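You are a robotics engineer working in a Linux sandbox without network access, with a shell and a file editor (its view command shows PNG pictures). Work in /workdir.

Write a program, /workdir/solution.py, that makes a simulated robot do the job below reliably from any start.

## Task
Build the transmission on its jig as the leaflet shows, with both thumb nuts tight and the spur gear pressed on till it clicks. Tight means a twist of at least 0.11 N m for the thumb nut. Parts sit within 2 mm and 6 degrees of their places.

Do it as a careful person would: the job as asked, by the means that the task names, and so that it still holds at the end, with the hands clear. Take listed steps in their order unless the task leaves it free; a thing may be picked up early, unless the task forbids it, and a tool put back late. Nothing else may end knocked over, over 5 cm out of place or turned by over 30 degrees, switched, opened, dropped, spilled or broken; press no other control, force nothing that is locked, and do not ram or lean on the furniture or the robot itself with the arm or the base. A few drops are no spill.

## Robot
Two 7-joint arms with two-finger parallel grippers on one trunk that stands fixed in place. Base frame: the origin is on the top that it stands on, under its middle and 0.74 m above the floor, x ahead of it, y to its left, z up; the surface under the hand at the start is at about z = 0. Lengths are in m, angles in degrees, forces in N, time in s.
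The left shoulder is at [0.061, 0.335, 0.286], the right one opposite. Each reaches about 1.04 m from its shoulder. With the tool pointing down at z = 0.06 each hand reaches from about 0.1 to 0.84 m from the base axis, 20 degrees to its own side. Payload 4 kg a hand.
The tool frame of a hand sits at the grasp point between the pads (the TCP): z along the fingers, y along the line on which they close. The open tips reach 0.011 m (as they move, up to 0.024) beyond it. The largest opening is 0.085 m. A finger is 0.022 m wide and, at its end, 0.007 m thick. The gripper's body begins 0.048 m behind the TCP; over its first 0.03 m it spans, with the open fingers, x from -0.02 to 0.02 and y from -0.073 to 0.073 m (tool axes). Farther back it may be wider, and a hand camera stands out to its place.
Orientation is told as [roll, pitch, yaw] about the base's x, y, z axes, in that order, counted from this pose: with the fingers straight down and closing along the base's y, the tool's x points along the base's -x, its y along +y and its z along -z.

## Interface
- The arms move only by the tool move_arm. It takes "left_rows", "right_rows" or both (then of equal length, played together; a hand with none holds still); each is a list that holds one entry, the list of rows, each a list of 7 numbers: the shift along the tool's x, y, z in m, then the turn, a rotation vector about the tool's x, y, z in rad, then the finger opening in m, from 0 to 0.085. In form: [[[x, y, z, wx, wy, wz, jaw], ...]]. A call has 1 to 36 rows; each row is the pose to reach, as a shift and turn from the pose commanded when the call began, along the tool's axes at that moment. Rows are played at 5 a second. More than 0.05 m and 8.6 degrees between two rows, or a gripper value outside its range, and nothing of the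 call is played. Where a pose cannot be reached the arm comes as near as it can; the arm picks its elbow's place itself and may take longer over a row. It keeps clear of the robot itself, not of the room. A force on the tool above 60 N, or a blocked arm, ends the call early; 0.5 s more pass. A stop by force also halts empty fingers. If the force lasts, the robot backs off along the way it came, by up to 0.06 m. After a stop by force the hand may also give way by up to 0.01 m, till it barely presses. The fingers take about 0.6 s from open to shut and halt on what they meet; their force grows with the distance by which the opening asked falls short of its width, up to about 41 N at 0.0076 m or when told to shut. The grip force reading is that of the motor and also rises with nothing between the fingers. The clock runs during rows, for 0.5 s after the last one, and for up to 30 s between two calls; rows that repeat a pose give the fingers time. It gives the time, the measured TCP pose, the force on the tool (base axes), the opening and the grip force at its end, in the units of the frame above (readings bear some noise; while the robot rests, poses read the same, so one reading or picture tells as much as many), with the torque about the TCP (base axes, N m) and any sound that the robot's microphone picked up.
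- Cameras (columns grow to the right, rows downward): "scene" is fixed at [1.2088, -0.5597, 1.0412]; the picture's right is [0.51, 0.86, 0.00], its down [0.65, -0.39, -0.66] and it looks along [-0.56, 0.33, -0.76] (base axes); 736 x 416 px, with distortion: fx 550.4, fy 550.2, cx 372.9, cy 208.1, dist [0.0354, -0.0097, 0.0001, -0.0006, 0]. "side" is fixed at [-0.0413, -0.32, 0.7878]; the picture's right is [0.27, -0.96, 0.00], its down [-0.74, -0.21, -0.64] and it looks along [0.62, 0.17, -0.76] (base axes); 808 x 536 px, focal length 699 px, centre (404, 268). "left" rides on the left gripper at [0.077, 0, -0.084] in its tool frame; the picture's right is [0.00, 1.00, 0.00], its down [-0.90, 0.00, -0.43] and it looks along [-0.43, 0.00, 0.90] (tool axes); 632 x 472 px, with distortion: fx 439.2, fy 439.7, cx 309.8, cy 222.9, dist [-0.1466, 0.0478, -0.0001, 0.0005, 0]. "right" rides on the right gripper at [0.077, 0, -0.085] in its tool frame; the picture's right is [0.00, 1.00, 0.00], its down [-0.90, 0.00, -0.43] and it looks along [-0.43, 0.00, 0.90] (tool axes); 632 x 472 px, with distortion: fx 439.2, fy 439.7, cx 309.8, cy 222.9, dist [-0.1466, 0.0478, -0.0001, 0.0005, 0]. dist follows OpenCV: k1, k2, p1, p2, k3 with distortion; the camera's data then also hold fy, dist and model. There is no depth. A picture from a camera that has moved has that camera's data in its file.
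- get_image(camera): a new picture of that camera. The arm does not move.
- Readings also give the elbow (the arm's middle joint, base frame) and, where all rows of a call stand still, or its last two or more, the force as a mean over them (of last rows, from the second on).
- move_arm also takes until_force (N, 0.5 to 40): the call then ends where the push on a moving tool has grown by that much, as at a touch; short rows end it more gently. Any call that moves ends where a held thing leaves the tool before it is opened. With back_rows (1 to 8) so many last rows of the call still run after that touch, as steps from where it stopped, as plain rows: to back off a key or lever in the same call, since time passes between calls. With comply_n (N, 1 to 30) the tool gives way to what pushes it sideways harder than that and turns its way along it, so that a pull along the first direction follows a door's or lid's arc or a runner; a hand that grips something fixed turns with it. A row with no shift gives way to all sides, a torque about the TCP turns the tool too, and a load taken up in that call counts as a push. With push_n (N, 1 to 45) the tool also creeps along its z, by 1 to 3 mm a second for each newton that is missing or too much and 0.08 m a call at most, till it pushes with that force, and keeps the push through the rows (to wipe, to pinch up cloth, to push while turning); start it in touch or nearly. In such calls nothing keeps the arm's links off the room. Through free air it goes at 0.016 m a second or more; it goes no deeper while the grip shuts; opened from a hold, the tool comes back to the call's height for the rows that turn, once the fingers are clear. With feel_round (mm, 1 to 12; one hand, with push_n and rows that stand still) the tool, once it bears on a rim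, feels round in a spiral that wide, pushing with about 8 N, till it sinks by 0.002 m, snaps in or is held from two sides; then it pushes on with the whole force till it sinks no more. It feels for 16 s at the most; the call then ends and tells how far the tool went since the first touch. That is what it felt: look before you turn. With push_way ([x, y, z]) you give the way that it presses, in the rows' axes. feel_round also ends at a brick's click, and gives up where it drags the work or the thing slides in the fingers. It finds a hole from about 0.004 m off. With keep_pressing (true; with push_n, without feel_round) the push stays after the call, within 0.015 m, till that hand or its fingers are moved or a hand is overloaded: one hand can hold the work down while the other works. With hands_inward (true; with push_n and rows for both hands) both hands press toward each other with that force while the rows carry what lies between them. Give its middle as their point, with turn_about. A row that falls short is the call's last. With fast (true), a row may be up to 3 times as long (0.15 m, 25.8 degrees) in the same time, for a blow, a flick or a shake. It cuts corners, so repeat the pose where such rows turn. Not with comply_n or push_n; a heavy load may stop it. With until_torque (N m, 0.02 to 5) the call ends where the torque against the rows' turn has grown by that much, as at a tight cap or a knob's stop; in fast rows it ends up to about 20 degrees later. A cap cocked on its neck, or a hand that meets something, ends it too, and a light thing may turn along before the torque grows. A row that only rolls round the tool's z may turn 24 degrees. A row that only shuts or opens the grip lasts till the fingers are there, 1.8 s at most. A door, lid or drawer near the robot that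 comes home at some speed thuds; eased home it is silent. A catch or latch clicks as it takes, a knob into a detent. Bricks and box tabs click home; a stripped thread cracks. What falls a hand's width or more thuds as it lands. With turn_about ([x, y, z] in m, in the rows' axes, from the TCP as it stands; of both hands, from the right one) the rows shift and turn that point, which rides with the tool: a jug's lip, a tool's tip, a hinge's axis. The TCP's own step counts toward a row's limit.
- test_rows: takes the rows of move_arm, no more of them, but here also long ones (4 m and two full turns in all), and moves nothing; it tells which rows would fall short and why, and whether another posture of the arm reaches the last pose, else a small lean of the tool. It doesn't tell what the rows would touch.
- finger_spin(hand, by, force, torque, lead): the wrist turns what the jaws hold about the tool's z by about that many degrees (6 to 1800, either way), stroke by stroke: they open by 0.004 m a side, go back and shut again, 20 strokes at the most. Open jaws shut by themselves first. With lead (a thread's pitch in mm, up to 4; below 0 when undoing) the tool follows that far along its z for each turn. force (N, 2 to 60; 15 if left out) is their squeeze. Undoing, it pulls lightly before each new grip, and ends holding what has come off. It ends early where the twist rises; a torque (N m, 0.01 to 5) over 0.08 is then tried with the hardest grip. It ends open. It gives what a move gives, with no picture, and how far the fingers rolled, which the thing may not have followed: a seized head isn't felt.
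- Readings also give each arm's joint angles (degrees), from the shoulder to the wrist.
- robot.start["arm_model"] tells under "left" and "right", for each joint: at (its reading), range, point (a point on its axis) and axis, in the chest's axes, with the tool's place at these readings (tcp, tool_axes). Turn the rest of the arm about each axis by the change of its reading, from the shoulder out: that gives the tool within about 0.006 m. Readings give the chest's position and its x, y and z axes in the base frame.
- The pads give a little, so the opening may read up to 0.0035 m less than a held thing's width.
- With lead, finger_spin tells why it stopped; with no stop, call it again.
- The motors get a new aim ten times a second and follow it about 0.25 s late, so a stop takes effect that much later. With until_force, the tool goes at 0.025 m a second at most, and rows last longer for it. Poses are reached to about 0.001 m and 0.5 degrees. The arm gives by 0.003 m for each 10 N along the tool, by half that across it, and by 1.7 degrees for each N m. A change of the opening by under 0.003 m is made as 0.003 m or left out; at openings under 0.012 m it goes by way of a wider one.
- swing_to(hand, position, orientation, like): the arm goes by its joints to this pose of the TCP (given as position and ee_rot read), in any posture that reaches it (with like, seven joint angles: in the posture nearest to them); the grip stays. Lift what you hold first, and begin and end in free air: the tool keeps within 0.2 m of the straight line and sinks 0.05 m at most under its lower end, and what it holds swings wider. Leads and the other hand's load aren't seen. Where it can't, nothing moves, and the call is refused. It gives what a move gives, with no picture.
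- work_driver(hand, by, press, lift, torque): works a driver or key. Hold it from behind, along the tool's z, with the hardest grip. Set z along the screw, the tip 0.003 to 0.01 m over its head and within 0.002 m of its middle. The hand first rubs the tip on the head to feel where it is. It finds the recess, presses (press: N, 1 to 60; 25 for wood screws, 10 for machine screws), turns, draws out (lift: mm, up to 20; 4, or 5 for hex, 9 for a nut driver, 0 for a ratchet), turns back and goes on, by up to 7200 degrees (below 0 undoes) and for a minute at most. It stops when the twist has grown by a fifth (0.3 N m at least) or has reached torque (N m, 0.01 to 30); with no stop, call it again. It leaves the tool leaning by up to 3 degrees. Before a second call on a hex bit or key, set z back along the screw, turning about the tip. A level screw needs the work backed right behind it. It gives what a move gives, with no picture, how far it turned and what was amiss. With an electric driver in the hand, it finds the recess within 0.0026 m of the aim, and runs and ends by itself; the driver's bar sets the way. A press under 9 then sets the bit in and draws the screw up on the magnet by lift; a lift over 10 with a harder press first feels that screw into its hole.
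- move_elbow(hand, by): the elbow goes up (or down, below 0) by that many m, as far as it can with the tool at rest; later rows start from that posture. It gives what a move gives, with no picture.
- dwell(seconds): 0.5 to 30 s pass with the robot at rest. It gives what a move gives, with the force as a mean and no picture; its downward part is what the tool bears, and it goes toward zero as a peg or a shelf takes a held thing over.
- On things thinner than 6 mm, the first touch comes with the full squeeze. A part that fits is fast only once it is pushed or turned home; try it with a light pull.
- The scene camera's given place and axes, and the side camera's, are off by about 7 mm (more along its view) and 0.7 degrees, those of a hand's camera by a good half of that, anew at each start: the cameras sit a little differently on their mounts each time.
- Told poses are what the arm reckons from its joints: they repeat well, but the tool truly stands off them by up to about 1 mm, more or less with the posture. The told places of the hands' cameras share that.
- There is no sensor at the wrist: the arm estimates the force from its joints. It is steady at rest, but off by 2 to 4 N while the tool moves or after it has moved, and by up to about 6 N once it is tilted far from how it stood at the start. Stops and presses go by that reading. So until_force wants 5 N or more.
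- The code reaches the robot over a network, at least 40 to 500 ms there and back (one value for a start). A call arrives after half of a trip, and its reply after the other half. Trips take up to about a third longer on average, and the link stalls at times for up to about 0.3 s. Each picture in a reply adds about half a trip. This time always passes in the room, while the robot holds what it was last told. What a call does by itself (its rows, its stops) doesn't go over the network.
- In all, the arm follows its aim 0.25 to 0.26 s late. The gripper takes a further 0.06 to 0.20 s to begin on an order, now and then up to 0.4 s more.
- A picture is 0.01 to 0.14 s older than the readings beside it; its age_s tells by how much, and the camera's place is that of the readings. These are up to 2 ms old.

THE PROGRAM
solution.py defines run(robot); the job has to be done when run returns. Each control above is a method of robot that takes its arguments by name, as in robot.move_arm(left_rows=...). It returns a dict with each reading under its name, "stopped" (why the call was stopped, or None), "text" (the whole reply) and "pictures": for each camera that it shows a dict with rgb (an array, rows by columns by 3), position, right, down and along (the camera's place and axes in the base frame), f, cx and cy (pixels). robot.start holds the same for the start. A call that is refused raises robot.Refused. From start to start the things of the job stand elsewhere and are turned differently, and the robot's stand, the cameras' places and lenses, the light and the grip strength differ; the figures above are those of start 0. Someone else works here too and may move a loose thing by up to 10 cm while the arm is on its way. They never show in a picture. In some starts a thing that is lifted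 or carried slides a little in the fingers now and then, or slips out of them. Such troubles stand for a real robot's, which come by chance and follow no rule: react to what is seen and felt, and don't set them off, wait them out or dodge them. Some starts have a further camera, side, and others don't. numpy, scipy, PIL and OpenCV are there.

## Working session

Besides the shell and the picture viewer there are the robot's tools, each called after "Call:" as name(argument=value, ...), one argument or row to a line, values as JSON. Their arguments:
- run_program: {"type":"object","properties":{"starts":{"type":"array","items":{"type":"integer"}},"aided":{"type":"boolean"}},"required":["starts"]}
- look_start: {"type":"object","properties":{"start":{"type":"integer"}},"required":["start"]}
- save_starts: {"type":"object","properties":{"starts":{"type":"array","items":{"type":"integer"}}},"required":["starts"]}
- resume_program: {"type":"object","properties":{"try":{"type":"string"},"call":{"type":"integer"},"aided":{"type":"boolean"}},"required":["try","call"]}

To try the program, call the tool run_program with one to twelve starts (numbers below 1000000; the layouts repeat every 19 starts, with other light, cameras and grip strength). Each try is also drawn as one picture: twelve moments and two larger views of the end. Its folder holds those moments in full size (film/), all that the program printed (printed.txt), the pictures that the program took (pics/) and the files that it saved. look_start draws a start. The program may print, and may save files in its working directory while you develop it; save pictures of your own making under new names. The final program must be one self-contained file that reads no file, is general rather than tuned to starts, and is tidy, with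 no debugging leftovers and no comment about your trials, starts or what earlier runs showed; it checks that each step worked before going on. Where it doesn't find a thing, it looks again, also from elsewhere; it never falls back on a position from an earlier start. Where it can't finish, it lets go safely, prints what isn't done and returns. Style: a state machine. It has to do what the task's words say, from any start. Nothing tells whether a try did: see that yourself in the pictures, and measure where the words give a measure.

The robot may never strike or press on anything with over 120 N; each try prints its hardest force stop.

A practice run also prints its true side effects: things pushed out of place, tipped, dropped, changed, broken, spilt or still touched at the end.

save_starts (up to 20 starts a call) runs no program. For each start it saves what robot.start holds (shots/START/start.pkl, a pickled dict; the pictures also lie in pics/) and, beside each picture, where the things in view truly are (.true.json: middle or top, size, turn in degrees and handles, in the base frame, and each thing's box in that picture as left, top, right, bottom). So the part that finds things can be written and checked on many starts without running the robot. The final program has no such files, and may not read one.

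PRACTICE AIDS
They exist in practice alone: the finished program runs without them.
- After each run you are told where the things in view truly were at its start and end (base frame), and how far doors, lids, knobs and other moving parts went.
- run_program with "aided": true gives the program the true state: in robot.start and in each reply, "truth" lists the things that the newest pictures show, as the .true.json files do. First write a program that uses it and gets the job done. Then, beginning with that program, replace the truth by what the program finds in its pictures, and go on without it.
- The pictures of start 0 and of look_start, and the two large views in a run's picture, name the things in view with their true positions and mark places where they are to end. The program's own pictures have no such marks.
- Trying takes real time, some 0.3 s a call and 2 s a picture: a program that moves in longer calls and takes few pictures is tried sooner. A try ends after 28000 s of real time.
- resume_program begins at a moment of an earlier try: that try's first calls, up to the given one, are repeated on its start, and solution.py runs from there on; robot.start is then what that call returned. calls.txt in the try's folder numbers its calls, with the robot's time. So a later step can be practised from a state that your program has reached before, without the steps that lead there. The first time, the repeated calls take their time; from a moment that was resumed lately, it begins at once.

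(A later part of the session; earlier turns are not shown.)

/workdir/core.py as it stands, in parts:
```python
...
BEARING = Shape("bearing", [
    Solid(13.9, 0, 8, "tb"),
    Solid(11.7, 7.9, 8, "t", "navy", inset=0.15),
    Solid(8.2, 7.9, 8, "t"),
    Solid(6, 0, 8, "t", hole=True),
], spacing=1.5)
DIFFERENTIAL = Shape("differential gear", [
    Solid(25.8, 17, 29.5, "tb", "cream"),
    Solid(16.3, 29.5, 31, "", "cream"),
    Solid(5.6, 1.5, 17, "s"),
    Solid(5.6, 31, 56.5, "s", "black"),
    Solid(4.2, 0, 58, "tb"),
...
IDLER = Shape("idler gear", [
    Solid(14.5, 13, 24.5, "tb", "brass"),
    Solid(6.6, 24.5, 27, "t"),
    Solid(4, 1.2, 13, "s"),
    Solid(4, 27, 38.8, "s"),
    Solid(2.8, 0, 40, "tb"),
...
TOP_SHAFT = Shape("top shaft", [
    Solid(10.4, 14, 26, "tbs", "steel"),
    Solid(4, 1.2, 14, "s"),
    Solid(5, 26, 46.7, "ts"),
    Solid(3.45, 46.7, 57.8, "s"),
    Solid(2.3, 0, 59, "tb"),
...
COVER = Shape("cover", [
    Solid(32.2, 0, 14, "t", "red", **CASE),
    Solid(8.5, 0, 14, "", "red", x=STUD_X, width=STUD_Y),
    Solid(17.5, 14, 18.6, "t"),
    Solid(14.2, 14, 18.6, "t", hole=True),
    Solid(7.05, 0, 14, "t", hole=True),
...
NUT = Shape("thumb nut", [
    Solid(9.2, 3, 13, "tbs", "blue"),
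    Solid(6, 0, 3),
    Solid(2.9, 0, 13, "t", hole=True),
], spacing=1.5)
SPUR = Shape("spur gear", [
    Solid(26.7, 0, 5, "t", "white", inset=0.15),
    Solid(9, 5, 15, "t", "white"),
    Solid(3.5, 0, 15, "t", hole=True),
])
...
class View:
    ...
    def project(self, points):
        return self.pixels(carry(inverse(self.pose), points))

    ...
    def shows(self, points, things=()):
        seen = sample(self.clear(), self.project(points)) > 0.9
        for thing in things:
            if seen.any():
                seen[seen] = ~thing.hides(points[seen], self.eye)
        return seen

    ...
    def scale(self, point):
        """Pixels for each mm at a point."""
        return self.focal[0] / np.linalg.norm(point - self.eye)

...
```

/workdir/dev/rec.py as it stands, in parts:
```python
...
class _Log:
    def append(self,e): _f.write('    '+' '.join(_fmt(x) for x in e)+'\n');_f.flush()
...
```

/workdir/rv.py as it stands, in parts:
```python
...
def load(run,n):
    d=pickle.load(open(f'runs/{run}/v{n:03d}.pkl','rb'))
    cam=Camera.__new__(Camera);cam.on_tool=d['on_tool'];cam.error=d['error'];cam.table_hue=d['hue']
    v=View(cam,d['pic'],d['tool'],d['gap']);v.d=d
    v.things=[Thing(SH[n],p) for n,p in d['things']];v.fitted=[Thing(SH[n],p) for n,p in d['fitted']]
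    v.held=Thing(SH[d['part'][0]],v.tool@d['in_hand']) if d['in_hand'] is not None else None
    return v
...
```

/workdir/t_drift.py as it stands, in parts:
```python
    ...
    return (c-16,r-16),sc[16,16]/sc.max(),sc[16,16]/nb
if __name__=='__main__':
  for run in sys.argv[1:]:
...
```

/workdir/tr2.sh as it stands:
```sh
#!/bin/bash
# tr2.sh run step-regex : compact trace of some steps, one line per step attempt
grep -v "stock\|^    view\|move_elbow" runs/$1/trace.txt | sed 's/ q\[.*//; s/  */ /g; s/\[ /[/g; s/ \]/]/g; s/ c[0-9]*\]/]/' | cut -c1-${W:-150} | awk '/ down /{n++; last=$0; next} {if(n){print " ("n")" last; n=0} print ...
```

```bash
cd /workdir && cat > t_tr.py <<'E'
import sys,pickle,glob,numpy as np
np.set_printoptions(suppress=True,precision=1,linewidth=170)
run=sys.argv[1];last={}
for f in sorted(glob.glob(f'runs/{run}/v*.pkl')):
    d=pickle.load(open(f,'rb'))
    for t in d['truth'] or []:
        c=np.array(t['centre'])*1000;k=t['name'];tl=t.get('tilt',0)
        if k in last and (np.linalg.norm(c-last[k][0])>3 or abs(tl-last[k][1])>5) and d['in_hand'] is None: print(f[-7:-4],d['call'],d['step'],d['state'],'|',k,last[k][0],'->',c,tl,t.get('yaw'))
        if d['in_hand'] is None or k not in last: last[k]=(c,tl)
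E
python3 - <<'E'
import pickle
d=pickle.load(open('/workdir/runs/020_start9/v003.pkl','rb'));print(d['truth'][:3])
E
for s in 9 5 11 2; do echo == $s; python3 t_tr.py 020_start$s; done
```

```text
[{'name': 'differential gear', 'centre': [0.4, -0.271, 0.029], 'size': [0.051, 0.051, 0.058], 'yaw': 0.0, 'tilt': 0, 'foot_top_z': [0.0, 0.058]}, {'name': 'idler gear', 'centre': [0.263, -0.157, 0.02], 'size': [0.029, 0.029, 0.04], 'yaw': -99.0, 'tilt': 0, 'foot_top_z': [0.0, 0.04]}, {'name': 'top shaft', 'centre': [0.516, -0.168, 0.03], 'size': [0.019, 0.019, 0.059], 'yaw': 109.0, 'tilt': 0, 'foot_top_z': [0.0, 0.059]}]
== 9
000 5 lower bearing survey | large ball bearing [ 578. -189.    4.] -> [293.  91.   4.] 0 -16.0
000 5 lower bearing survey | thumb nut [589.   0.   7.] -> [ 485. -151.    7.] 0 32.0
001 9 lower bearing survey | large ball bearing [293.  91.   4.] -> [ 578. -189.    4.] 0 -34.0
001 9 lower bearing survey | large ball bearing [ 578. -189.    4.] -> [293.  91.   4.] 0 -16.0
001 9 lower bearing survey | thumb nut [ 485. -151.    7.] -> [589.   0.   7.] 0 156.0
001 9 lower bearing survey | thumb nut [589.   0.   7.] -> [ 485. -151.    7.] 0 32.0
002 13 lower bearing survey | large ball bearing [293.  91.   4.] -> [ 578. -189.    4.] 0 -34.0
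002 13 lower bearing survey | large ball bearing [ 578. -189.    4.] -> [293.  91.   4.] 0 -16.0
002 13 lower bearing survey | thumb nut [ 485. -151.    7.] -> [589.   0.   7.] 0 156.0
002 13 lower bearing survey | thumb nut [589.   0.   7.] -> [ 485. -151.    7.] 0 32.0
003 17 lower bearing survey | large ball bearing [293.  91.   4.] -> [ 578. -189.    4.] 0 -34.0
003 17 lower bearing survey | large ball bearing [ 578. -189.    4.] -> [293.  91.   4.] 0 -16.0
003 17 lower bearing survey | thumb nut [ 485. -151.    7.] -> [589.   0.   7.] 0 156.0
003 17 lower bearing survey | thumb nut [589.   0.   7.] -> [ 485. -151.    7.] 0 32.0
004 21 lower bearing survey | large ball bearing [293.  91.   4.] -> [ 578. -189.    4.] 0 -34.0
004 21 lower bearing survey | large ball bearing [ 578. -189.    4.] -> [293.  91.   4.] 0 -16.0
004 21 lower bearing survey | thumb nut [ 485. -151.    7.] -> [589.   0.   7.] 0 156.0
004 21 lower bearing survey | thumb nut [589.   0.   7.] -> [ 485. -151.    7.] 0 32.0
005 25 lower bearing survey | large ball bearing [293.  91.   4.] -> [ 578. -189.    4.] 0 -34.0
005 25 lower bearing survey | large ball bearing [ 578. -189.    4.] -> [293.  91.   4.] 0 -16.0
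005 25 lower bearing survey | thumb nut [ 485. -151.    7.] -> [589.   0.   7.] 0 156.0
005 25 lower bearing survey | thumb nut [589.   0.   7.] -> [ 485. -151.    7.] 0 32.0
006 29 lower bearing survey | large ball bearing [293.  91.   4.] -> [ 578. -189.    4.] 0 -34.0
006 29 lower bearing survey | large ball bearing [ 578. -189.    4.] -> [293.  91.   4.] 0 -16.0
006 29 lower bearing survey | thumb nut [ 485. -151.    7.] -> [589.   0.   7.] 0 156.0
006 29 lower bearing survey | thumb nut [589.   0.   7.] -> [ 485. -151.    7.] 0 32.0
007 33 lower bearing survey | large ball bearing [293.  91.   4.] -> [ 578. -189.    4.] 0 -34.0
007 33 lower bearing survey | large ball bearing [ 578. -189.    4.] -> [293.  91.   4.] 0 -16.0
007 33 lower bearing survey | thumb nut [ 485. -151.    7.] -> [589.   0.   7.] 0 156.0
007 33 lower bearing survey | thumb nut [589.   0.   7.] -> [ 485. -151.    7.] 0 32.0
008 37 lower bearing survey | large ball bearing [293.  91.   4.] -> [ 578. -189.    4.] 0 -34.0
008 37 lower bearing survey | large ball bearing [ 578. -189.    4.] -> [293.  91.   4.] 0 -16.0
008 37 lower bearing survey | thumb nut [ 485. -151.    7.] -> [589.   0.   7.] 0 156.0
008 37 lower bearing survey | thumb nut [589.   0.   7.] -> [ 485. -151.    7.] 0 32.0
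009 41 lower bearing inspect | large ball bearing [293.  91.   4.] -> [ 578. -189.    4.] 0 -34.0
009 41 lower bearing inspect | large ball bearing [ 578. -189.    4.] -> [293.  91.   4.] 0 -16.0
009 41 lower bearing inspect | thumb nut [ 485. -151.    7.] -> [589.   0.   7.] 0 156.0
009 41 lower bearing inspect | thumb nut [589.   0.   7.] -> [ 485. -151.    7.] 0 32.0
010 46 lower bearing pick | large ball bearing [293.  91.   4.] -> [ 507. -206.    4.] 0 -32.0
010 46 lower bearing pick | large ball bearing [ 507. -206.    4.] -> [293.  91.   4.] 0 -16.0
010 46 lower bearing pick | thumb nut [ 485. -151.    7.] -> [589.   0.   7.] 0 156.0
010 46 lower bearing pick | thumb nut [589.   0.   7.] -> [ 485. -151.    7.] 0 32.0
011 53 lower bearing recover | large ball bearing [293.  91.   4.] -> [ 507. -206.    4.] 0 -32.0
011 53 lower bearing recover | large ball bearing [ 507. -206.    4.] -> [293.  91.   4.] 0 -16.0
011 53 lower bearing recover | thumb nut [ 485. -151.    7.] -> [589.   0.   7.] 0 156.0
011 53 lower bearing recover | thumb nut [589.   0.   7.] -> [ 485. -151.    7.] 0 32.0
012 57 lower bearing recover | large ball bearing [293.  91.   4.] -> [ 507. -206.    4.] 0 -32.0
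012 57 lower bearing recover | large ball bearing [ 507. -206.    4.] -> [293.  91.   4.] 0 -16.0
012 57 lower bearing recover | thumb nut [ 485. -151.    7.] -> [589.   0.   7.] 0 156.0
012 57 lower bearing recover | thumb nut [589.   0.   7.] -> [ 485. -151.    7.] 0 32.0
013 61 lower bearing search | large ball bearing [293.  91.   4.] -> [ 507. -206.    4.] 0 -32.0
013 61 lower bearing search | large ball bearing [ 507. -206.    4.] -> [293.  91.   4.] 0 -16.0
013 61 lower bearing search | thumb nut [ 485. -151.    7.] -> [589.   0.   7.] 0 156.0
013 61 lower bearing search | thumb nut [589.   0.   7.] -> [ 485. -151.    7.] 0 32.0
014 65 lower bearing search | large ball bearing [293.  91.   4.] -> [ 507. -206.    4.] 0 -32.0
014 65 lower bearing search | large ball bearing [ 507. -206.    4.] -> [293.  91.   4.] 0 -16.0
014 65 lower bearing search | thumb nut [ 485. -151.    7.] -> [589.   0.   7.] 0 156.0
014 65 lower bearing search | thumb nut [589.   0.   7.] -> [ 485. -151.    7.] 0 32.0
015 69 lower bearing search | large ball bearing [293.  91.   4.] -> [ 507. -206.    4.] 0 -32.0
015 69 lower bearing search | large ball bearing [ 507. -206.    4.] -> [293.  91.   4.] 0 -16.0
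015 69 lower bearing search | thumb nut [ 485. -151.    7.] -> [589.   0.   7.] 0 156.0
015 69 lower bearing search | thumb nut [589.   0.   7.] -> [ 485. -151.    7.] 0 32.0
016 73 lower bearing search | large ball bearing [293.  91.   4.] -> [ 507. -206.    4.] 0 -32.0
016 73 lower bearing search | large ball bearing [ 507. -206.    4.] -> [293.  91.   4.] 0 -16.0
016 73 lower bearing search | thumb nut [ 485. -151.    7.] -> [589.   0.   7.] 0 156.0
016 73 lower bearing search | thumb nut [589.   0.   7.] -> [ 485. -151.    7.] 0 32.0
017 77 lower bearing search | large ball bearing [293.  91.   4.] -> [ 507. -206.    4.] 0 -32.0
017 77 lower bearing search | large ball bearing [ 507. -206.    4.] -> [293.  91.   4.] 0 -16.0
017 77 lower bearing search | thumb nut [ 485. -151.    7.] -> [589.   0.   7.] 0 156.0
017 77 lower bearing search | thumb nut [589.   0.   7.] -> [ 485. -151.    7.] 0 32.0
018 81 lower bearing search | large ball bearing [293.  91.   4.] -> [ 507. -206.    4.] 0 -32.0
018 81 lower bearing search | large ball bearing [ 507. -206.    4.] -> [293.  91.   4.] 0 -16.0
018 81 lower bearing search | thumb nut [ 485. -151.    7.] -> [589.   0.   7.] 0 156.0
018 81 lower bearing search | thumb nut [589.   0.   7.] -> [ 485. -151.    7.] 0 32.0
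019 85 lower bearing search | large ball bearing [293.  91.   4.] -> [ 507. -206.    4.] 0 -32.0
019 85 lower bearing search | large ball bearing [ 507. -206.    4.] -> [293.  91.   4.] 0 -16.0
019 85 lower bearing search | thumb nut [ 485. -151.    7.] -> [589.   0.   7.] 0 156.0
019 85 lower bearing search | thumb nut [589.   0.   7.] -> [ 485. -151.    7.] 0 32.0
020 89 lower bearing search | large ball bearing [293.  91.   4.] -> [ 507. -206.    4.] 0 -32.0
020 89 lower bearing search | large ball bearing [ 507. -206.    4.] -> [293.  91.   4.] 0 -16.0
020 89 lower bearing search | thumb nut [ 485. -151.    7.] -> [589.   0.   7.] 0 156.0
020 89 lower bearing search | thumb nut [589.   0.   7.] -> [ 485. -151.    7.] 0 32.0
021 93 lower bearing search | large ball bearing [293.  91.   4.] -> [ 507. -206.    4.] 0 -32.0
021 93 lower bearing search | large ball bearing [ 507. -206.    4.] -> [293.  91.   4.] 0 -16.0
021 93 lower bearing search | thumb nut [ 485. -151.    7.] -> [589.   0.   7.] 0 156.0
021 93 lower bearing search | thumb nut [589.   0.   7.] -> [ 485. -151.    7.] 0 32.0
022 97 lower bearing inspect | large ball bearing [293.  91.   4.] -> [ 507. -206.    4.] 0 -32.0
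022 97 lower bearing inspect | large ball bearing [ 507. -206.    4.] -> [293.  91.   4.] 0 -16.0
022 97 lower bearing inspect | thumb nut [ 485. -151.    7.] -> [589.   0.   7.] 0 156.0
022 97 lower bearing inspect | thumb nut [589.   0.   7.] -> [ 485. -151.    7.] 0 32.0
023 102 lower bearing pick | large ball bearing [293.  91.   4.] -> [ 507. -206.    4.] 0 -32.0
023 102 lower bearing pick | large ball bearing [ 507. -206.    4.] -> [293.  91.   4.] 0 -16.0
023 102 lower bearing pick | thumb nut [ 485. -151.    7.] -> [589.   0.   7.] 0 156.0
023 102 lower bearing pick | thumb nut [589.   0.   7.] -> [ 485. -151.    7.] 0 32.0
024 112 lower bearing recover | top shaft [ 516. -168.   30.] -> [ 548. -133.   12.] 82 135.0
024 112 lower bearing recover | large ball bearing [293.  91.   4.] -> [ 579. -227.    4.] 0 131.0
024 112 lower bearing recover | large ball bearing [ 579. -227.    4.] -> [293.  91.   4.] 0 -16.0
024 112 lower bearing recover | thumb nut [ 485. -151.    7.] -> [589.   0.   7.] 0 156.0
024 112 lower bearing recover | thumb nut [589.   0.   7.] -> [ 485. -151.    7.] 0 32.0
025 116 lower bearing recover | large ball bearing [293.  91.   4.] -> [ 579. -227.    4.] 0 131.0
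025 116 lower bearing recover | large ball bearing [ 579. -227.    4.] -> [293.  91.   4.] 0 -16.0
025 116 lower bearing recover | thumb nut [ 485. -151.    7.] -> [589.   0.   7.] 0 156.0
025 116 lower bearing recover | thumb nut [589.   0.   7.] -> [ 485. -151.    7.] 0 32.0
026 120 lower bearing search | large ball bearing [293.  91.   4.] -> [ 579. -227.    4.] 0 131.0
026 120 lower bearing search | large ball bearing [ 579. -227.    4.] -> [293.  91.   4.] 0 -16.0
026 120 lower bearing search | thumb nut [ 485. -151.    7.] -> [589.   0.   7.] 0 156.0
026 120 lower bearing search | thumb nut [589.   0.   7.] -> [ 485. -151.    7.] 0 32.0
027 124 lower bearing search | large ball bearing [293.  91.   4.] -> [ 579. -227.    4.] 0 131.0
027 124 lower bearing search | large ball bearing [ 579. -227.    4.] -> [293.  91.   4.] 0 -16.0
027 124 lower bearing search | thumb nut [ 485. -151.    7.] -> [589.   0.   7.] 0 156.0
027 124 lower bearing search | thumb nut [589.   0.   7.] -> [ 485. -151.    7.] 0 32.0
028 128 lower bearing search | large ball bearing [293.  91.   4.] -> [ 579. -227.    4.] 0 131.0
028 128 lower bearing search | large ball bearing [ 579. -227.    4.] -> [293.  91.   4.] 0 -16.0
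028 128 lower bearing search | thumb nut [ 485. -151.    7.] -> [589.   0.   7.] 0 156.0
028 128 lower bearing search | thumb nut [589.   0.   7.] -> [ 485. -151.    7.] 0 32.0
029 132 lower bearing search | large ball bearing [293.  91.   4.] -> [ 579. -227.    4.] 0 131.0
029 132 lower bearing search | large ball bearing [ 579. -227.    4.] -> [293.  91.   4.] 0 -16.0
029 132 lower bearing search | thumb nut [ 485. -151.    7.] -> [589.   0.   7.] 0 156.0
029 132 lower bearing search | thumb nut [589.   0.   7.] -> [ 485. -151.    7.] 0 32.0
030 136 lower bearing search | large ball bearing [293.  91.   4.] -> [ 579. -227.    4.] 0 131.0
030 136 lower bearing search | large ball bearing [ 579. -227.    4.] -> [293.  91.   4.] 0 -16.0
030 136 lower bearing search | thumb nut [ 485. -151.    7.] -> [589.   0.   7.] 0 156.0
030 136 lower bearing search | thumb nut [589.   0.   7.] -> [ 485. -151.    7.] 0 32.0
031 140 lower bearing search | large ball bearing [293.  91.   4.] -> [ 579. -227.    4.] 0 131.0
031 140 lower bearing search | large ball bearing [ 579. -227.    4.] -> [293.  91.   4.] 0 -16.0
031 140 lower bearing search | thumb nut [ 485. -151.    7.] -> [589.   0.   7.] 0 156.0
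031 140 lower bearing search | thumb nut [589.   0.   7.] -> [ 485. -151.    7.] 0 32.0
032 144 lower bearing search | large ball bearing [293.  91.   4.] -> [ 579. -227.    4.] 0 131.0
032 144 lower bearing search | large ball bearing [ 579. -227.    4.] -> [293.  91.   4.] 0 -16.0
032 144 lower bearing search | thumb nut [ 485. -151.    7.] -> [589.   0.   7.] 0 156.0
032 144 lower bearing search | thumb nut [589.   0.   7.] -> [ 485. -151.    7.] 0 32.0
033 148 lower bearing search | large ball bearing [293.  91.   4.] -> [ 579. -227.    4.] 0 131.0
033 148 lower bearing search | large ball bearing [ 579. -227.    4.] -> [293.  91.   4.] 0 -16.0
033 148 lower bearing search | thumb nut [ 485. -151.    7.] -> [589.   0.   7.] 0 156.0
033 148 lower bearing search | thumb nut [589.   0.   7.] -> [ 485. -151.    7.] 0 32.0
034 152 lower bearing search | large ball bearing [293.  91.   4.] -> [ 579. -227.    4.] 0 131.0
034 152 lower bearing search | large ball bearing [ 579. -227.    4.] -> [293.  91.   4.] 0 -16.0
034 152 lower bearing search | thumb nut [ 485. -151.    7.] -> [589.   0.   7.] 0 156.0
034 152 lower bearing search | thumb nut [589.   0.   7.] -> [ 485. -151.    7.] 0 32.0
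035 156 lower bearing inspect | large ball bearing [293.  91.   4.] -> [ 579. -227.    4.] 0 131.0
035 156 lower bearing inspect | large ball bearing [ 579. -227.    4.] -> [293.  91.   4.] 0 -16.0
035 156 lower bearing inspect | thumb nut [ 485. -151.    7.] -> [589.   0.   7.] 0 156.0
035 156 lower bearing inspect | thumb nut [589.   0.   7.] -> [ 485. -151.    7.] 0 32.0
036 161 lower bearing pick | large ball bearing [293.  91.   4.] -> [ 580. -228.    4.] 0 131.0
036 161 lower bearing pick | large ball bearing [ 580. -228.    4.] -> [293.  91.   4.] 0 -16.0
036 161 lower bearing pick | thumb nut [ 485. -151.    7.] -> [589.   0.   7.] 0 156.0
036 161 lower bearing pick | thumb nut [589.   0.   7.] -> [ 485. -151.    7.] 0 32.0
038 196 lower bearing check | large ball bearing [293.  91.   4.] -> [514. -70.  33.] 0 -131.0
038 196 lower bearing check | large ball bearing [514. -70.  33.] -> [293.  91.   4.] 0 -16.0
038 196 lower bearing check | thumb nut [ 485. -151.    7.] -> [589.   0.   7.] 0 156.0
038 196 lower bearing check | thumb nut [589.   0.   7.] -> [ 485. -151.    7.] 0 32.0
039 200 differential gear inspect | large ball bearing [293.  91.   4.] -> [514. -70.  33.] 0 -131.0
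039 200 differential gear inspect | large ball bearing [514. -70.  33.] -> [293.  91.   4.] 0 -16.0
039 200 differential gear inspect | thumb nut [ 485. -151.    7.] -> [589.   0.   7.] 0 156.0
039 200 differential gear inspect | thumb nut [589.   0.   7.] -> [ 485. -151.    7.] 0 32.0
040 205 differential gear pick | large ball bearing [293.  91.   4.] -> [514. -70.  33.] 0 -131.0
040 205 differential gear pick | large ball bearing [514. -70.  33.] -> [293.  91.   4.] 0 -16.0
040 205 differential gear pick | thumb nut [ 485. -151.    7.] -> [589.   0.   7.] 0 156.0
< truncated lines 161-1980 >
.... -70.  33.] -> [501.  38.   4.] 0 102.0
085 410 idler gear inspect | large ball bearing [501.  38.   4.] -> [514. -70.  33.] 0 11.0
085 410 idler gear inspect | thumb nut [651. -57.   7.] -> [ 582. -197.    7.] 0 18.0
085 410 idler gear inspect | thumb nut [ 582. -197.    7.] -> [651. -57.   7.] 0 130.0
086 414 idler gear inspect | large ball bearing [514. -70.  33.] -> [501.  38.   4.] 0 102.0
086 414 idler gear inspect | large ball bearing [501.  38.   4.] -> [514. -70.  33.] 0 11.0
086 414 idler gear inspect | thumb nut [651. -57.   7.] -> [ 582. -197.    7.] 0 18.0
086 414 idler gear inspect | thumb nut [ 582. -197.    7.] -> [651. -57.   7.] 0 130.0
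087 419 idler gear pick | large ball bearing [514. -70.  33.] -> [501.  38.   4.] 0 102.0
087 419 idler gear pick | large ball bearing [501.  38.   4.] -> [514. -70.  33.] 0 11.0
087 419 idler gear pick | thumb nut [651. -57.   7.] -> [ 582. -197.    7.] 0 18.0
087 419 idler gear pick | thumb nut [ 582. -197.    7.] -> [651. -57.   7.] 0 130.0
088 426 idler gear recover | large ball bearing [514. -70.  33.] -> [501.  38.   4.] 0 102.0
088 426 idler gear recover | large ball bearing [501.  38.   4.] -> [514. -70.  33.] 0 11.0
088 426 idler gear recover | thumb nut [651. -57.   7.] -> [ 582. -197.    7.] 0 18.0
088 426 idler gear recover | thumb nut [ 582. -197.    7.] -> [651. -57.   7.] 0 130.0
089 430 idler gear recover | large ball bearing [514. -70.  33.] -> [501.  38.   4.] 0 102.0
089 430 idler gear recover | large ball bearing [501.  38.   4.] -> [514. -70.  33.] 0 11.0
089 430 idler gear recover | thumb nut [651. -57.   7.] -> [ 582. -197.    7.] 0 18.0
089 430 idler gear recover | thumb nut [ 582. -197.    7.] -> [651. -57.   7.] 0 130.0
090 434 idler gear search | large ball bearing [514. -70.  33.] -> [501.  38.   4.] 0 102.0
090 434 idler gear search | large ball bearing [501.  38.   4.] -> [514. -70.  33.] 0 11.0
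090 434 idler gear search | thumb nut [651. -57.   7.] -> [ 582. -197.    7.] 0 18.0
090 434 idler gear search | thumb nut [ 582. -197.    7.] -> [651. -57.   7.] 0 130.0
091 438 idler gear search | large ball bearing [514. -70.  33.] -> [501.  38.   4.] 0 102.0
091 438 idler gear search | large ball bearing [501.  38.   4.] -> [514. -70.  33.] 0 11.0
091 438 idler gear search | thumb nut [651. -57.   7.] -> [ 582. -197.    7.] 0 18.0
091 438 idler gear search | thumb nut [ 582. -197.    7.] -> [651. -57.   7.] 0 130.0
092 442 idler gear search | large ball bearing [514. -70.  33.] -> [501.  38.   4.] 0 102.0
092 442 idler gear search | large ball bearing [501.  38.   4.] -> [514. -70.  33.] 0 11.0
092 442 idler gear search | thumb nut [651. -57.   7.] -> [ 582. -197.    7.] 0 18.0
092 442 idler gear search | thumb nut [ 582. -197.    7.] -> [651. -57.   7.] 0 130.0
093 446 idler gear search | large ball bearing [514. -70.  33.] -> [501.  38.   4.] 0 102.0
093 446 idler gear search | large ball bearing [501.  38.   4.] -> [514. -70.  33.] 0 11.0
093 446 idler gear search | thumb nut [651. -57.   7.] -> [ 582. -197.    7.] 0 18.0
093 446 idler gear search | thumb nut [ 582. -197.    7.] -> [651. -57.   7.] 0 130.0
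094 450 idler gear search | large ball bearing [514. -70.  33.] -> [501.  38.   4.] 0 102.0
094 450 idler gear search | large ball bearing [501.  38.   4.] -> [514. -70.  33.] 0 11.0
094 450 idler gear search | thumb nut [651. -57.   7.] -> [ 582. -197.    7.] 0 18.0
094 450 idler gear search | thumb nut [ 582. -197.    7.] -> [651. -57.   7.] 0 130.0
095 454 idler gear search | large ball bearing [514. -70.  33.] -> [501.  38.   4.] 0 102.0
095 454 idler gear search | large ball bearing [501.  38.   4.] -> [514. -70.  33.] 0 11.0
095 454 idler gear search | thumb nut [651. -57.   7.] -> [ 582. -197.    7.] 0 18.0
095 454 idler gear search | thumb nut [ 582. -197.    7.] -> [651. -57.   7.] 0 130.0
096 458 idler gear search | large ball bearing [514. -70.  33.] -> [501.  38.   4.] 0 102.0
096 458 idler gear search | large ball bearing [501.  38.   4.] -> [514. -70.  33.] 0 11.0
096 458 idler gear search | thumb nut [651. -57.   7.] -> [ 582. -197.    7.] 0 18.0
096 458 idler gear search | thumb nut [ 582. -197.    7.] -> [651. -57.   7.] 0 130.0
097 462 idler gear search | large ball bearing [514. -70.  33.] -> [501.  38.   4.] 0 102.0
097 462 idler gear search | large ball bearing [501.  38.   4.] -> [514. -70.  33.] 0 11.0
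097 462 idler gear search | thumb nut [651. -57.   7.] -> [ 582. -197.    7.] 0 18.0
097 462 idler gear search | thumb nut [ 582. -197.    7.] -> [651. -57.   7.] 0 130.0
098 466 idler gear search | large ball bearing [514. -70.  33.] -> [501.  38.   4.] 0 102.0
098 466 idler gear search | large ball bearing [501.  38.   4.] -> [514. -70.  33.] 0 11.0
098 466 idler gear search | thumb nut [651. -57.   7.] -> [ 582. -197.    7.] 0 18.0
098 466 idler gear search | thumb nut [ 582. -197.    7.] -> [651. -57.   7.] 0 130.0
099 470 idler gear inspect | large ball bearing [514. -70.  33.] -> [501.  38.   4.] 0 102.0
099 470 idler gear inspect | large ball bearing [501.  38.   4.] -> [514. -70.  33.] 0 11.0
099 470 idler gear inspect | thumb nut [651. -57.   7.] -> [ 582. -197.    7.] 0 18.0
099 470 idler gear inspect | thumb nut [ 582. -197.    7.] -> [651. -57.   7.] 0 130.0
100 475 idler gear pick | idler gear [ 526. -182.   15.] -> [ 522. -182.   14.] 90 55.0
100 475 idler gear pick | large ball bearing [514. -70.  33.] -> [501.  38.   4.] 0 102.0
100 475 idler gear pick | large ball bearing [501.  38.   4.] -> [514. -70.  33.] 0 11.0
100 475 idler gear pick | thumb nut [651. -57.   7.] -> [ 582. -197.    7.] 0 18.0
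100 475 idler gear pick | thumb nut [ 582. -197.    7.] -> [651. -57.   7.] 0 130.0
101 482 idler gear recover | large ball bearing [514. -70.  33.] -> [501.  38.   4.] 0 102.0
101 482 idler gear recover | large ball bearing [501.  38.   4.] -> [514. -70.  33.] 0 11.0
101 482 idler gear recover | thumb nut [651. -57.   7.] -> [ 582. -197.    7.] 0 18.0
101 482 idler gear recover | thumb nut [ 582. -197.    7.] -> [651. -57.   7.] 0 130.0
102 486 idler gear recover | large ball bearing [514. -70.  33.] -> [501.  38.   4.] 0 102.0
102 486 idler gear recover | large ball bearing [501.  38.   4.] -> [514. -70.  33.] 0 11.0
102 486 idler gear recover | thumb nut [651. -57.   7.] -> [ 582. -197.    7.] 0 18.0
102 486 idler gear recover | thumb nut [ 582. -197.    7.] -> [651. -57.   7.] 0 130.0
103 490 idler gear search | large ball bearing [514. -70.  33.] -> [501.  38.   4.] 0 102.0
103 490 idler gear search | large ball bearing [501.  38.   4.] -> [514. -70.  33.] 0 11.0
103 490 idler gear search | thumb nut [651. -57.   7.] -> [ 582. -197.    7.] 0 18.0
103 490 idler gear search | thumb nut [ 582. -197.    7.] -> [651. -57.   7.] 0 130.0
104 494 idler gear search | large ball bearing [514. -70.  33.] -> [501.  38.   4.] 0 102.0
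104 494 idler gear search | large ball bearing [501.  38.   4.] -> [514. -70.  33.] 0 11.0
104 494 idler gear search | thumb nut [651. -57.   7.] -> [ 582. -197.    7.] 0 18.0
104 494 idler gear search | thumb nut [ 582. -197.    7.] -> [651. -57.   7.] 0 130.0
105 498 idler gear search | large ball bearing [514. -70.  33.] -> [501.  38.   4.] 0 102.0
105 498 idler gear search | large ball bearing [501.  38.   4.] -> [514. -70.  33.] 0 11.0
105 498 idler gear search | thumb nut [651. -57.   7.] -> [ 582. -197.    7.] 0 18.0
105 498 idler gear search | thumb nut [ 582. -197.    7.] -> [651. -57.   7.] 0 130.0
106 502 idler gear search | large ball bearing [514. -70.  33.] -> [501.  38.   4.] 0 102.0
106 502 idler gear search | large ball bearing [501.  38.   4.] -> [514. -70.  33.] 0 11.0
106 502 idler gear search | thumb nut [651. -57.   7.] -> [ 582. -197.    7.] 0 18.0
106 502 idler gear search | thumb nut [ 582. -197.    7.] -> [651. -57.   7.] 0 130.0
107 506 idler gear search | large ball bearing [514. -70.  33.] -> [501.  38.   4.] 0 102.0
107 506 idler gear search | large ball bearing [501.  38.   4.] -> [514. -70.  33.] 0 11.0
107 506 idler gear search | thumb nut [651. -57.   7.] -> [ 582. -197.    7.] 0 18.0
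107 506 idler gear search | thumb nut [ 582. -197.    7.] -> [651. -57.   7.] 0 130.0
108 510 idler gear search | large ball bearing [514. -70.  33.] -> [501.  38.   4.] 0 102.0
108 510 idler gear search | large ball bearing [501.  38.   4.] -> [514. -70.  33.] 0 11.0
108 510 idler gear search | thumb nut [651. -57.   7.] -> [ 582. -197.    7.] 0 18.0
108 510 idler gear search | thumb nut [ 582. -197.    7.] -> [651. -57.   7.] 0 130.0
109 514 idler gear search | large ball bearing [514. -70.  33.] -> [501.  38.   4.] 0 102.0
109 514 idler gear search | large ball bearing [501.  38.   4.] -> [514. -70.  33.] 0 11.0
109 514 idler gear search | thumb nut [651. -57.   7.] -> [ 582. -197.    7.] 0 18.0
109 514 idler gear search | thumb nut [ 582. -197.    7.] -> [651. -57.   7.] 0 130.0
110 518 idler gear search | large ball bearing [514. -70.  33.] -> [501.  38.   4.] 0 102.0
110 518 idler gear search | large ball bearing [501.  38.   4.] -> [514. -70.  33.] 0 11.0
110 518 idler gear search | thumb nut [651. -57.   7.] -> [ 582. -197.    7.] 0 18.0
110 518 idler gear search | thumb nut [ 582. -197.    7.] -> [651. -57.   7.] 0 130.0
111 522 idler gear search | large ball bearing [514. -70.  33.] -> [501.  38.   4.] 0 102.0
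111 522 idler gear search | large ball bearing [501.  38.   4.] -> [514. -70.  33.] 0 11.0
111 522 idler gear search | thumb nut [651. -57.   7.] -> [ 582. -197.    7.] 0 18.0
111 522 idler gear search | thumb nut [ 582. -197.    7.] -> [651. -57.   7.] 0 130.0
112 526 idler gear inspect | large ball bearing [514. -70.  33.] -> [501.  38.   4.] 0 102.0
112 526 idler gear inspect | large ball bearing [501.  38.   4.] -> [514. -70.  33.] 0 11.0
112 526 idler gear inspect | thumb nut [651. -57.   7.] -> [ 582. -197.    7.] 0 18.0
112 526 idler gear inspect | thumb nut [ 582. -197.    7.] -> [651. -57.   7.] 0 130.0
113 531 idler gear pick | large ball bearing [514. -70.  33.] -> [501.  38.   4.] 0 102.0
113 531 idler gear pick | large ball bearing [501.  38.   4.] -> [514. -70.  33.] 0 11.0
113 531 idler gear pick | thumb nut [651. -57.   7.] -> [ 582. -197.    7.] 0 18.0
113 531 idler gear pick | thumb nut [ 582. -197.    7.] -> [651. -57.   7.] 0 130.0
114 538 idler gear recover | large ball bearing [514. -70.  33.] -> [501.  38.   4.] 0 102.0
114 538 idler gear recover | large ball bearing [501.  38.   4.] -> [514. -70.  33.] 0 11.0
114 538 idler gear recover | thumb nut [651. -57.   7.] -> [ 582. -197.    7.] 0 18.0
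114 538 idler gear recover | thumb nut [ 582. -197.    7.] -> [651. -57.   7.] 0 130.0
115 542 idler gear recover | large ball bearing [514. -70.  33.] -> [501.  38.   4.] 0 102.0
115 542 idler gear recover | large ball bearing [501.  38.   4.] -> [514. -70.  33.] 0 11.0
115 542 idler gear recover | thumb nut [651. -57.   7.] -> [ 582. -197.    7.] 0 18.0
115 542 idler gear recover | thumb nut [ 582. -197.    7.] -> [651. -57.   7.] 0 130.0
116 546 idler gear search | large ball bearing [514. -70.  33.] -> [501.  38.   4.] 0 102.0
116 546 idler gear search | large ball bearing [501.  38.   4.] -> [514. -70.  33.] 0 11.0
116 546 idler gear search | thumb nut [651. -57.   7.] -> [ 582. -197.    7.] 0 18.0
116 546 idler gear search | thumb nut [ 582. -197.    7.] -> [651. -57.   7.] 0 130.0
117 550 idler gear search | large ball bearing [514. -70.  33.] -> [501.  38.   4.] 0 102.0
117 550 idler gear search | large ball bearing [501.  38.   4.] -> [514. -70.  33.] 0 11.0
117 550 idler gear search | thumb nut [651. -57.   7.] -> [ 582. -197.    7.] 0 18.0
117 550 idler gear search | thumb nut [ 582. -197.    7.] -> [651. -57.   7.] 0 130.0
118 554 idler gear search | large ball bearing [514. -70.  33.] -> [501.  38.   4.] 0 102.0
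118 554 idler gear search | large ball bearing [501.  38.   4.] -> [514. -70.  33.] 0 11.0
118 554 idler gear search | thumb nut [651. -57.   7.] -> [ 582. -197.    7.] 0 18.0
118 554 idler gear search | thumb nut [ 582. -197.    7.] -> [651. -57.   7.] 0 130.0
119 558 idler gear search | large ball bearing [514. -70.  33.] -> [501.  38.   4.] 0 102.0
119 558 idler gear search | large ball bearing [501.  38.   4.] -> [514. -70.  33.] 0 11.0
119 558 idler gear search | thumb nut [651. -57.   7.] -> [ 582. -197.    7.] 0 18.0
119 558 idler gear search | thumb nut [ 582. -197.    7.] -> [651. -57.   7.] 0 130.0
120 562 idler gear search | large ball bearing [514. -70.  33.] -> [501.  38.   4.] 0 102.0
120 562 idler gear search | large ball bearing [501.  38.   4.] -> [514. -70.  33.] 0 11.0
120 562 idler gear search | thumb nut [651. -57.   7.] -> [ 582. -197.    7.] 0 18.0
120 562 idler gear search | thumb nut [ 582. -197.    7.] -> [651. -57.   7.] 0 130.0
121 566 idler gear search | large ball bearing [514. -70.  33.] -> [501.  38.   4.] 0 102.0
121 566 idler gear search | large ball bearing [501.  38.   4.] -> [514. -70.  33.] 0 11.0
121 566 idler gear search | thumb nut [651. -57.   7.] -> [ 582. -197.    7.] 0 18.0
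121 566 idler gear search | thumb nut [ 582. -197.    7.] -> [651. -57.   7.] 0 130.0
122 570 idler gear search | large ball bearing [514. -70.  33.] -> [501.  38.   4.] 0 102.0
122 570 idler gear search | large ball bearing [501.  38.   4.] -> [514. -70.  33.] 0 11.0
122 570 idler gear search | thumb nut [651. -57.   7.] -> [ 582. -197.    7.] 0 18.0
122 570 idler gear search | thumb nut [ 582. -197.    7.] -> [651. -57.   7.] 0 130.0
123 574 idler gear search | large ball bearing [514. -70.  33.] -> [501.  38.   4.] 0 102.0
123 574 idler gear search | large ball bearing [501.  38.   4.] -> [514. -70.  33.] 0 11.0
123 574 idler gear search | thumb nut [651. -57.   7.] -> [ 582. -197.    7.] 0 18.0
123 574 idler gear search | thumb nut [ 582. -197.    7.] -> [651. -57.   7.] 0 130.0
124 578 idler gear search | large ball bearing [514. -70.  33.] -> [501.  38.   4.] 0 102.0
124 578 idler gear search | large ball bearing [501.  38.   4.] -> [514. -70.  33.] 0 11.0
124 578 idler gear search | thumb nut [651. -57.   7.] -> [ 582. -197.    7.] 0 18.0
124 578 idler gear search | thumb nut [ 582. -197.    7.] -> [651. -57.   7.] 0 130.0
125 582 idler gear inspect | large ball bearing [514. -70.  33.] -> [501.  38.   4.] 0 102.0
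125 582 idler gear inspect | large ball bearing [501.  38.   4.] -> [514. -70.  33.] 0 11.0
125 582 idler gear inspect | thumb nut [651. -57.   7.] -> [ 582. -197.    7.] 0 18.0
125 582 idler gear inspect | thumb nut [ 582. -197.    7.] -> [651. -57.   7.] 0 130.0
126 587 idler gear pick | large ball bearing [514. -70.  33.] -> [501.  38.   4.] 0 102.0
126 587 idler gear pick | large ball bearing [501.  38.   4.] -> [514. -70.  33.] 0 11.0
126 587 idler gear pick | thumb nut [651. -57.   7.] -> [ 582. -197.    7.] 0 18.0
126 587 idler gear pick | thumb nut [ 582. -197.    7.] -> [651. -57.   7.] 0 130.0
```

```bash
cd /workdir && cat > t_tr.py <<'E'
import sys,pickle,glob,numpy as np
np.set_printoptions(suppress=True,precision=0,linewidth=170)
for run in sys.argv[1:]:
  last=None;n=0
  for f in sorted(glob.glob(f'runs/{run}/v*.pkl')):
    d=pickle.load(open(f,'rb'))
    if d['in_hand'] is not None: continue
    now=[(t['name'],np.array(t['centre'])*1000,t.get('tilt',0)) for t in d['truth'] or []]
    if last is None: last=now
    for k,c,tl in now:
        old=[o for o in last if o[0]==k]
        if old and not any(np.linalg.norm(c-o[1])<3 and abs(tl-o[2])<5 for o in old):
            o=[o for o in old if not any(m[0]==k and np.linalg.norm(m[1]-o[1])<3 for m in now)] or old
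            if d['state']!='check' and n<14: n+=1;print(run,f[-7:-4],'c%d'%d['call'],d['step'][:9],d['state'],'|',k[:12],o[0][1],o[0][2],'->',c,tl)
            last=[x for x in last if x is not o[0]]+[(k,c,tl)]
        elif not old: last.append((k,c,tl))
E
python3 t_tr.py $(cd runs; ls -d 020*) | head -80
```

```text
020_start0 015 c105 different inspect | differential [ 257. -115.   25.] 41 -> [ 375. -149.   29.] 0
020_start0 025 c183 top shaft recover | top shaft [ 456. -184.   30.] 0 -> [ 454. -170.   30.] 0
020_start0 058 c445 spur gear inspect | spur gear [755. -41.   8.] 0 -> [ 687. -149.    8.] 0
020_start1 043 c359 spur gear inspect | spur gear [ 821. -161.    8.] 0 -> [ 687. -172.    8.] 0
020_start10 024 c225 top shaft inspect | top shaft [ 519. -139.   30.] 0 -> [ 591. -220.   30.] 0
020_start10 030 c276 cover inspect | gear cover [ 892. -103.   10.] 0 -> [ 687. -220.   10.] 0
020_start10 036 c335 first thu inspect | thumb nut [674.  68.   7.] 0 -> [ 662. -171.    7.] 0
020_start10 042 c394 second th inspect | thumb nut [741.  68.   7.] 0 -> [ 687. -172.    7.] 0
020_start11 013 c84 different inspect | differential [ 205. -218.   29.] 0 -> [ 240. -174.   21.] 126
020_start12 010 c46 lower bea pick | large ball b [ 549. -179.    4.] 0 -> [ 505. -219.    4.] 0
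020_start12 048 c332 second th inspect | thumb nut [782.  41.   7.] 0 -> [687. -76.   7.] 0
020_start12 058 c445 spur gear inspect | spur gear [705.  20.   8.] 0 -> [ 639. -220.    8.] 0
020_start15 028 c224 cover recover | gear cover [ 680. -205.   10.] 0 -> [487. -70.  71.] 18
020_start15 060 c437 second th inspect | thumb nut [755. -15.   7.] 0 -> [686.  -4.   7.] 0
020_start15 066 c488 upper bea recover | large ball b [522.  44.   4.] 0 -> [521.  44.  21.] 3
020_start15 078 c537 upper bea pick | large ball b [521.  44.  21.] 3 -> [523.  37.   4.] 180
020_start15 083 c602 spur gear inspect | spur gear [766.  62.   8.] 0 -> [686.  -4.   8.] 0
020_start2 018 c120 idler gea pick | idler gear [ 438. -184.   20.] 0 -> [ 522. -170.   15.] 90
020_start2 033 c190 idler gea recover | idler gear [ 522. -170.   15.] 90 -> [ 525. -171.   14.] 90
020_start2 060 c307 idler gea recover | idler gear [ 525. -171.   14.] 90 -> [ 526. -182.   15.] 90
020_start2 100 c475 idler gea pick | idler gear [ 526. -182.   15.] 90 -> [ 522. -182.   14.] 90
020_start3 018 c121 idler gea pick | idler gear [ 470. -180.   20.] 0 -> [ 440. -269.   15.] 49
020_start3 032 c187 idler gea recover | idler gear [ 440. -269.   15.] 49 -> [ 418. -105.   15.] 49
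020_start3 045 c254 idler gea inspect | idler gear [ 418. -105.   15.] 49 -> [ 374. -148.   20.] 0
020_start3 072 c510 spur gear inspect | spur gear [889. -79.   8.] 0 -> [ 566. -220.    8.] 0
020_start4 015 c109 different inspect | differential [358.  19.  25.] 41 -> [ 399. -220.   29.] 0
020_start4 041 c337 upper bea inspect | large ball b [ 264. -216.    4.] 0 -> [ 376. -219.    4.] 0
020_start4 047 c408 spur gear inspect | spur gear [813. 133.   8.] 0 -> [ 688. -171.    8.] 0
020_start5 023 c159 top shaft recover | top shaft [712.  30.  30.] 0 -> [ 750. -250.   10.] 90
020_start6 011 c56 lower bea recover | large ball b [660. -50.   4.] 0 -> [514. -70.  35.] 172
020_start6 013 c77 different inspect | large ball b [514. -70.  35.] 172 -> [ 299. -209.    4.] 0
020_start6 015 c98 different inspect | differential [222. -18.  25.] 41 -> [ 372. -101.   29.] 0
020_start6 021 c146 idler gea recover | idler gear [ 417. -298.   20.] 0 -> [ 426. -169.   15.] 49
020_start6 034 c212 idler gea inspect | idler gear [ 426. -169.   15.] 49 -> [ 494. -197.   20.] 0
020_start6 053 c314 top shaft recover | top shaft [709.   7.  30.] 0 -> [667. -98.  30.] 0
020_start6 086 c577 spur gear inspect | spur gear [854.  15.   8.] 0 -> [ 638. -197.    8.] 0
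020_start9 010 c46 lower bea pick | large ball b [ 578. -189.    4.] 0 -> [ 507. -206.    4.] 0
020_start9 024 c112 lower bea recover | top shaft [ 516. -168.   30.] 0 -> [ 548. -133.   12.] 82
020_start9 024 c112 lower bea recover | large ball b [ 507. -206.    4.] 0 -> [ 579. -227.    4.] 0
```

```bash
cd /workdir && cat > t_true.py <<'E'
from rv import *
NAMES={'top shaft':TOP_SHAFT,'idler gear':IDLER,'differential gear':DIFFERENTIAL,'large ball bearing':BEARING,'gear cover':COVER,'thumb nut':NUT,'spur gear':SPUR}
def truth(v,name): return [t for t in v.d['truth'] if t['name']==name]
def crops(items,out,cols=6,half=45,px=220):
    ims=[]
    for run,ns,name in items:
        for n in ns:
            v=load(run,n)
            for t in truth(v,name)[:1]:
                c=np.array(t['centre'])*1000
                if not v.shows(c[None])[0]: continue
                uv=v.project(c[None])[0];h=half*v.scale(c)
                im=cv2.getRectSubPix((255*(v.rgb/255)**.8).astype(np.uint8),(int(2*h),int(2*h)),(float(uv[0]),float(uv[1])))
                im=cv2.resize(im,(px,px),interpolation=cv2.INTER_CUBIC);cv2.putText(im,f"{run[4:]} {n} t{t['tilt']}",(3,14),0,.45,(255,255,0),1);ims.append(im)
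    while len(ims)%cols: ims.append(ims[0]*0)
    cv2.imwrite(out,np.vstack([np.hstack(ims[i:i+cols]) for i in range(0,len(ims),cols)])[...,::-1])
if __name__=='__main__':
    crops([('020_start9',range(26,35),'top shaft'),('020_start5',range(25,45),'top shaft'),('020_start2',[21,22,23,25,30,31],'idler gear'),('020_start11',range(13,22),'differential gear')],'v/a.png')
E
python3 t_true.py; for s in 15 6; do W=130 N=70 ./tr2.sh 020_start$s '.' | grep -B3 -A2 TROUBLE | cut -c1-420 | head -36; done
```

```text
[177 t201] cover: pick | hold [-0.01 0.02 0.31] 0.16 0.93
[183 t209] cover: bring
[186 t215] cover: offer | slid 9.06 | hold [-0.52 0.1 -1.15] 2.33 0.75 | jig [-0.59 -0.02 -0.02] -0.23 0.97 | (12) down [0.71 -0.53 12.92] [1.4 -2.7 11.6] | height 56.92
[205 t234] cover: press | (6) down [-0.44 0.16 22.35] [-6.3 -2.1 25.] | pressed 22.35 [-8.6 -4.7 24.9]  | TROUBLE Trouble the part does not go home
[217 t246] cover: recover | jig [-0.32 0.12 -0.2] -0.12 0.75 | check [0.31 0.23 14.37] 0.18 0.49 0.49 | jig [0.32 -0.02 -0.12] -0.06 0.75 | check [-0. 0.6 8.77] 0.45 0.39 0.39
[228 t256] cover: search
[264 t290] cover: choose | TROUBLE Trouble no such part is in sight and in reach
[264 t290] cover: recover | jig [-0.41 -0.03 -0.2] -0.15 0.70 | check [-0.44 0.35 11.44] 0.28 0.50 0.50
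[271 t319] cover: press | (6) down [-0.13 0.03 22.54] [-4.7 -1.9 25.5] | pressed 22.54 [-7.4 -5. 24.3]  | ! 282 move_arm stopped in row 2 (right hand): the held thing left the tool; the commanded pose is now the measured one | TROUBLE Trouble the part does not go home
[283 t334] cover: recover | jig [-0.45 -0.26 -0.16] -0.18 0.72 | check [0.46 0.37 12.92] 0.30 0.49 0.49 | jig [0.19 0.06 -0.09] -0.03 0.73 | check [0.24 -0.64 6.18] 0.26 0.44 0.44
[294 t343] cover: search
[330 t378] cover: choose | TROUBLE Trouble no such part is in sight and in reach
[330 t378] cover: recover | jig [-0.38 -0.38 -0.14] -0.14 0.69 | check [0.49 0.31 12.89] 0.19 0.52 0.52
[337 t410] cover: press | (6) down [-0.36 0.68 22.17] [-5.3 -0.6 25.5] | pressed 22.17 [-8.3 -2.8 27.]  | TROUBLE Trouble the part does not go home
[349 t423] cover: recover | jig [-0.33 -0.01 -0.14] -0.15 0.75 | check [0.16 0.15 11.22] 0.32 0.54 0.54
[356 t428] cover: press | (7) down [0.19 0.51 0.17] [2.2 1.6 -4.9] | pressed 0.17 [-1.6 -2. 6.8] 
--
[467 t893] second thumb nut: check | jig [-0.26 -0.38 -0.25] -0.08 0.96 | check [0.07 -0.04 -0.06] 0.30 0.99 0.99
[471 t895] upper bearing: choose | grasp [522. 44. 27. 0. -0. 180.] 43.50 True 0.01
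[473 t897] upper bearing: inspect | seen [-0.69 0.58 -0.01] 0.00 0.95
[475 t898] upper bearing: pick | hold [0.51 0.07 0.04] 0.01 0.99 | TROUBLE Trouble not in the fingers, which read 17.7 mm
[481 t906] upper bearing: recover | jig [-0.25 -0.04 -0.08] -0.16 0.97 | check [0.98 -0.09 0.07] 1.07 0.59 0.00 | jig [0.25 -0.29 -0.12] -0.13 0.86 | check [-0.41 0.98 0.55] 1.13 0.48 0.00
[492 t916] upper bearing: search
[37 t40] lower bearing: choose | grasp [660. -49. 27. 0. -0. 75.] 43.50 True 0.47
[39 t56] lower bearing: inspect | seen [0.42 0.35 -0.] 0.01 0.97
[41 t57] lower bearing: pick | hold [0.43 0.01 0.03] 0.02 0.99
[47 t65] lower bearing: bring | ! 49 move_arm stopped in row 16 (right hand): the held thing left the tool; the commanded pose is now the measured one | TROUBLE Trouble stopped on the way: stopped in row 16 (right hand): the held thing left the tool; the commanded pose is now the m
[49 t70] lower bearing: recover | jig [-0.01 0.23 -0.05] 0.09 0.96 | check [-0.18 -0.03 1.76] 0.30 0.68 0.68
[56 t76] lower bearing: press | (7) down [0.47 0.16 0.45] [-2.6 -0.7 20.2] | pressed 0.45 [-1.3 -1.1 22.2] 
--
[127 t156] idler gear: choose | grasp [417. -297. 53. -0. -0. -180.] 24.00 True 0.01
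[129 t159] idler gear: inspect | seen [-0.34 -0.46 -0.02] 0.01 0.81
[131 t160] idler gear: pick
[137 t169] idler gear: bring | ! 139 move_arm heard: thud | stopped in row 9 (right hand): the held thing left the tool; the commanded pose is now the measured  | TROUBLE Trouble stopped on the way: stopped in row 9 (right hand): the held thing left the tool; the commanded pose is now the me
[139 t172] idler gear: recover | jig [0.07 0.22 -0.06] 0.06 0.96 | check [0.57 -0.13 -0.06] 0.60 0.21 0.00 | jig [0.13 -0.3 -0.03] 0.10 0.91 | check [0.61 -0.62 3.48] 0.62 0.29 0.00
[150 t182] idler gear: search
--
[198 t249] idler gear: set_down | (4) down [0.24 -0.1 0.46] [-0.4 -0.4 3.] | stood [0.02 -0.25 0.46]
[208 t262] idler gear: choose | grasp [494. -196. 54. 0. -0. -30.] 24.00 True 1.12
[210 t264] idler gear: inspect | seen [0.58 -0.88 -0.] 0.01 0.80
[212 t265] idler gear: pick | ! 218 move_arm stopped in row 5 (right hand): the held thing left the tool; the commanded pose is now the measured one | TROUBLE Trouble not in the fingers, which read 0.0 mm
[218 t273] idler gear: recover | jig [0. -0.05 -0.06] 0.09 0.96 | check [-0.66 -0.05 7.51] 0.86 0.33 0.00 | jig [0.3 -0.28 -0.04] 0.05 0.95 | check [0.23 0.64 -1.17] 0.13 0.19 0.00
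[229 t288] idler gear: search
--
[295 t365] top shaft: choose | grasp [705. 7. 55. 0. -10. 180.] 25.90 False 48.89
[297 t368] top shaft: inspect | seen [-2.11 0.26 -0.01] 0.01 0.55
[299 t369] top shaft: pick
[305 t378] top shaft: set_down | ! 307 move_arm stopped in row 6 (right hand): the held thing left the tool; the commanded pose is now the measured one | TROUBLE Trouble stopped on the way: stopped in row 6 (right hand): the held thing left the tool; the commanded pose is now the me
[307 t380] top shaft: recover | jig [-0.22 0.16 0.07] 0.10 0.96 | check [-0.62 -0.51 0.12] 0.89 0.40 0.00 | jig [0.21 -0.22 0.03] 0.06 0.90 | check [0.73 0.36 0.57] 0.61 0.46 0.00
[318 t391] top shaft: search
```

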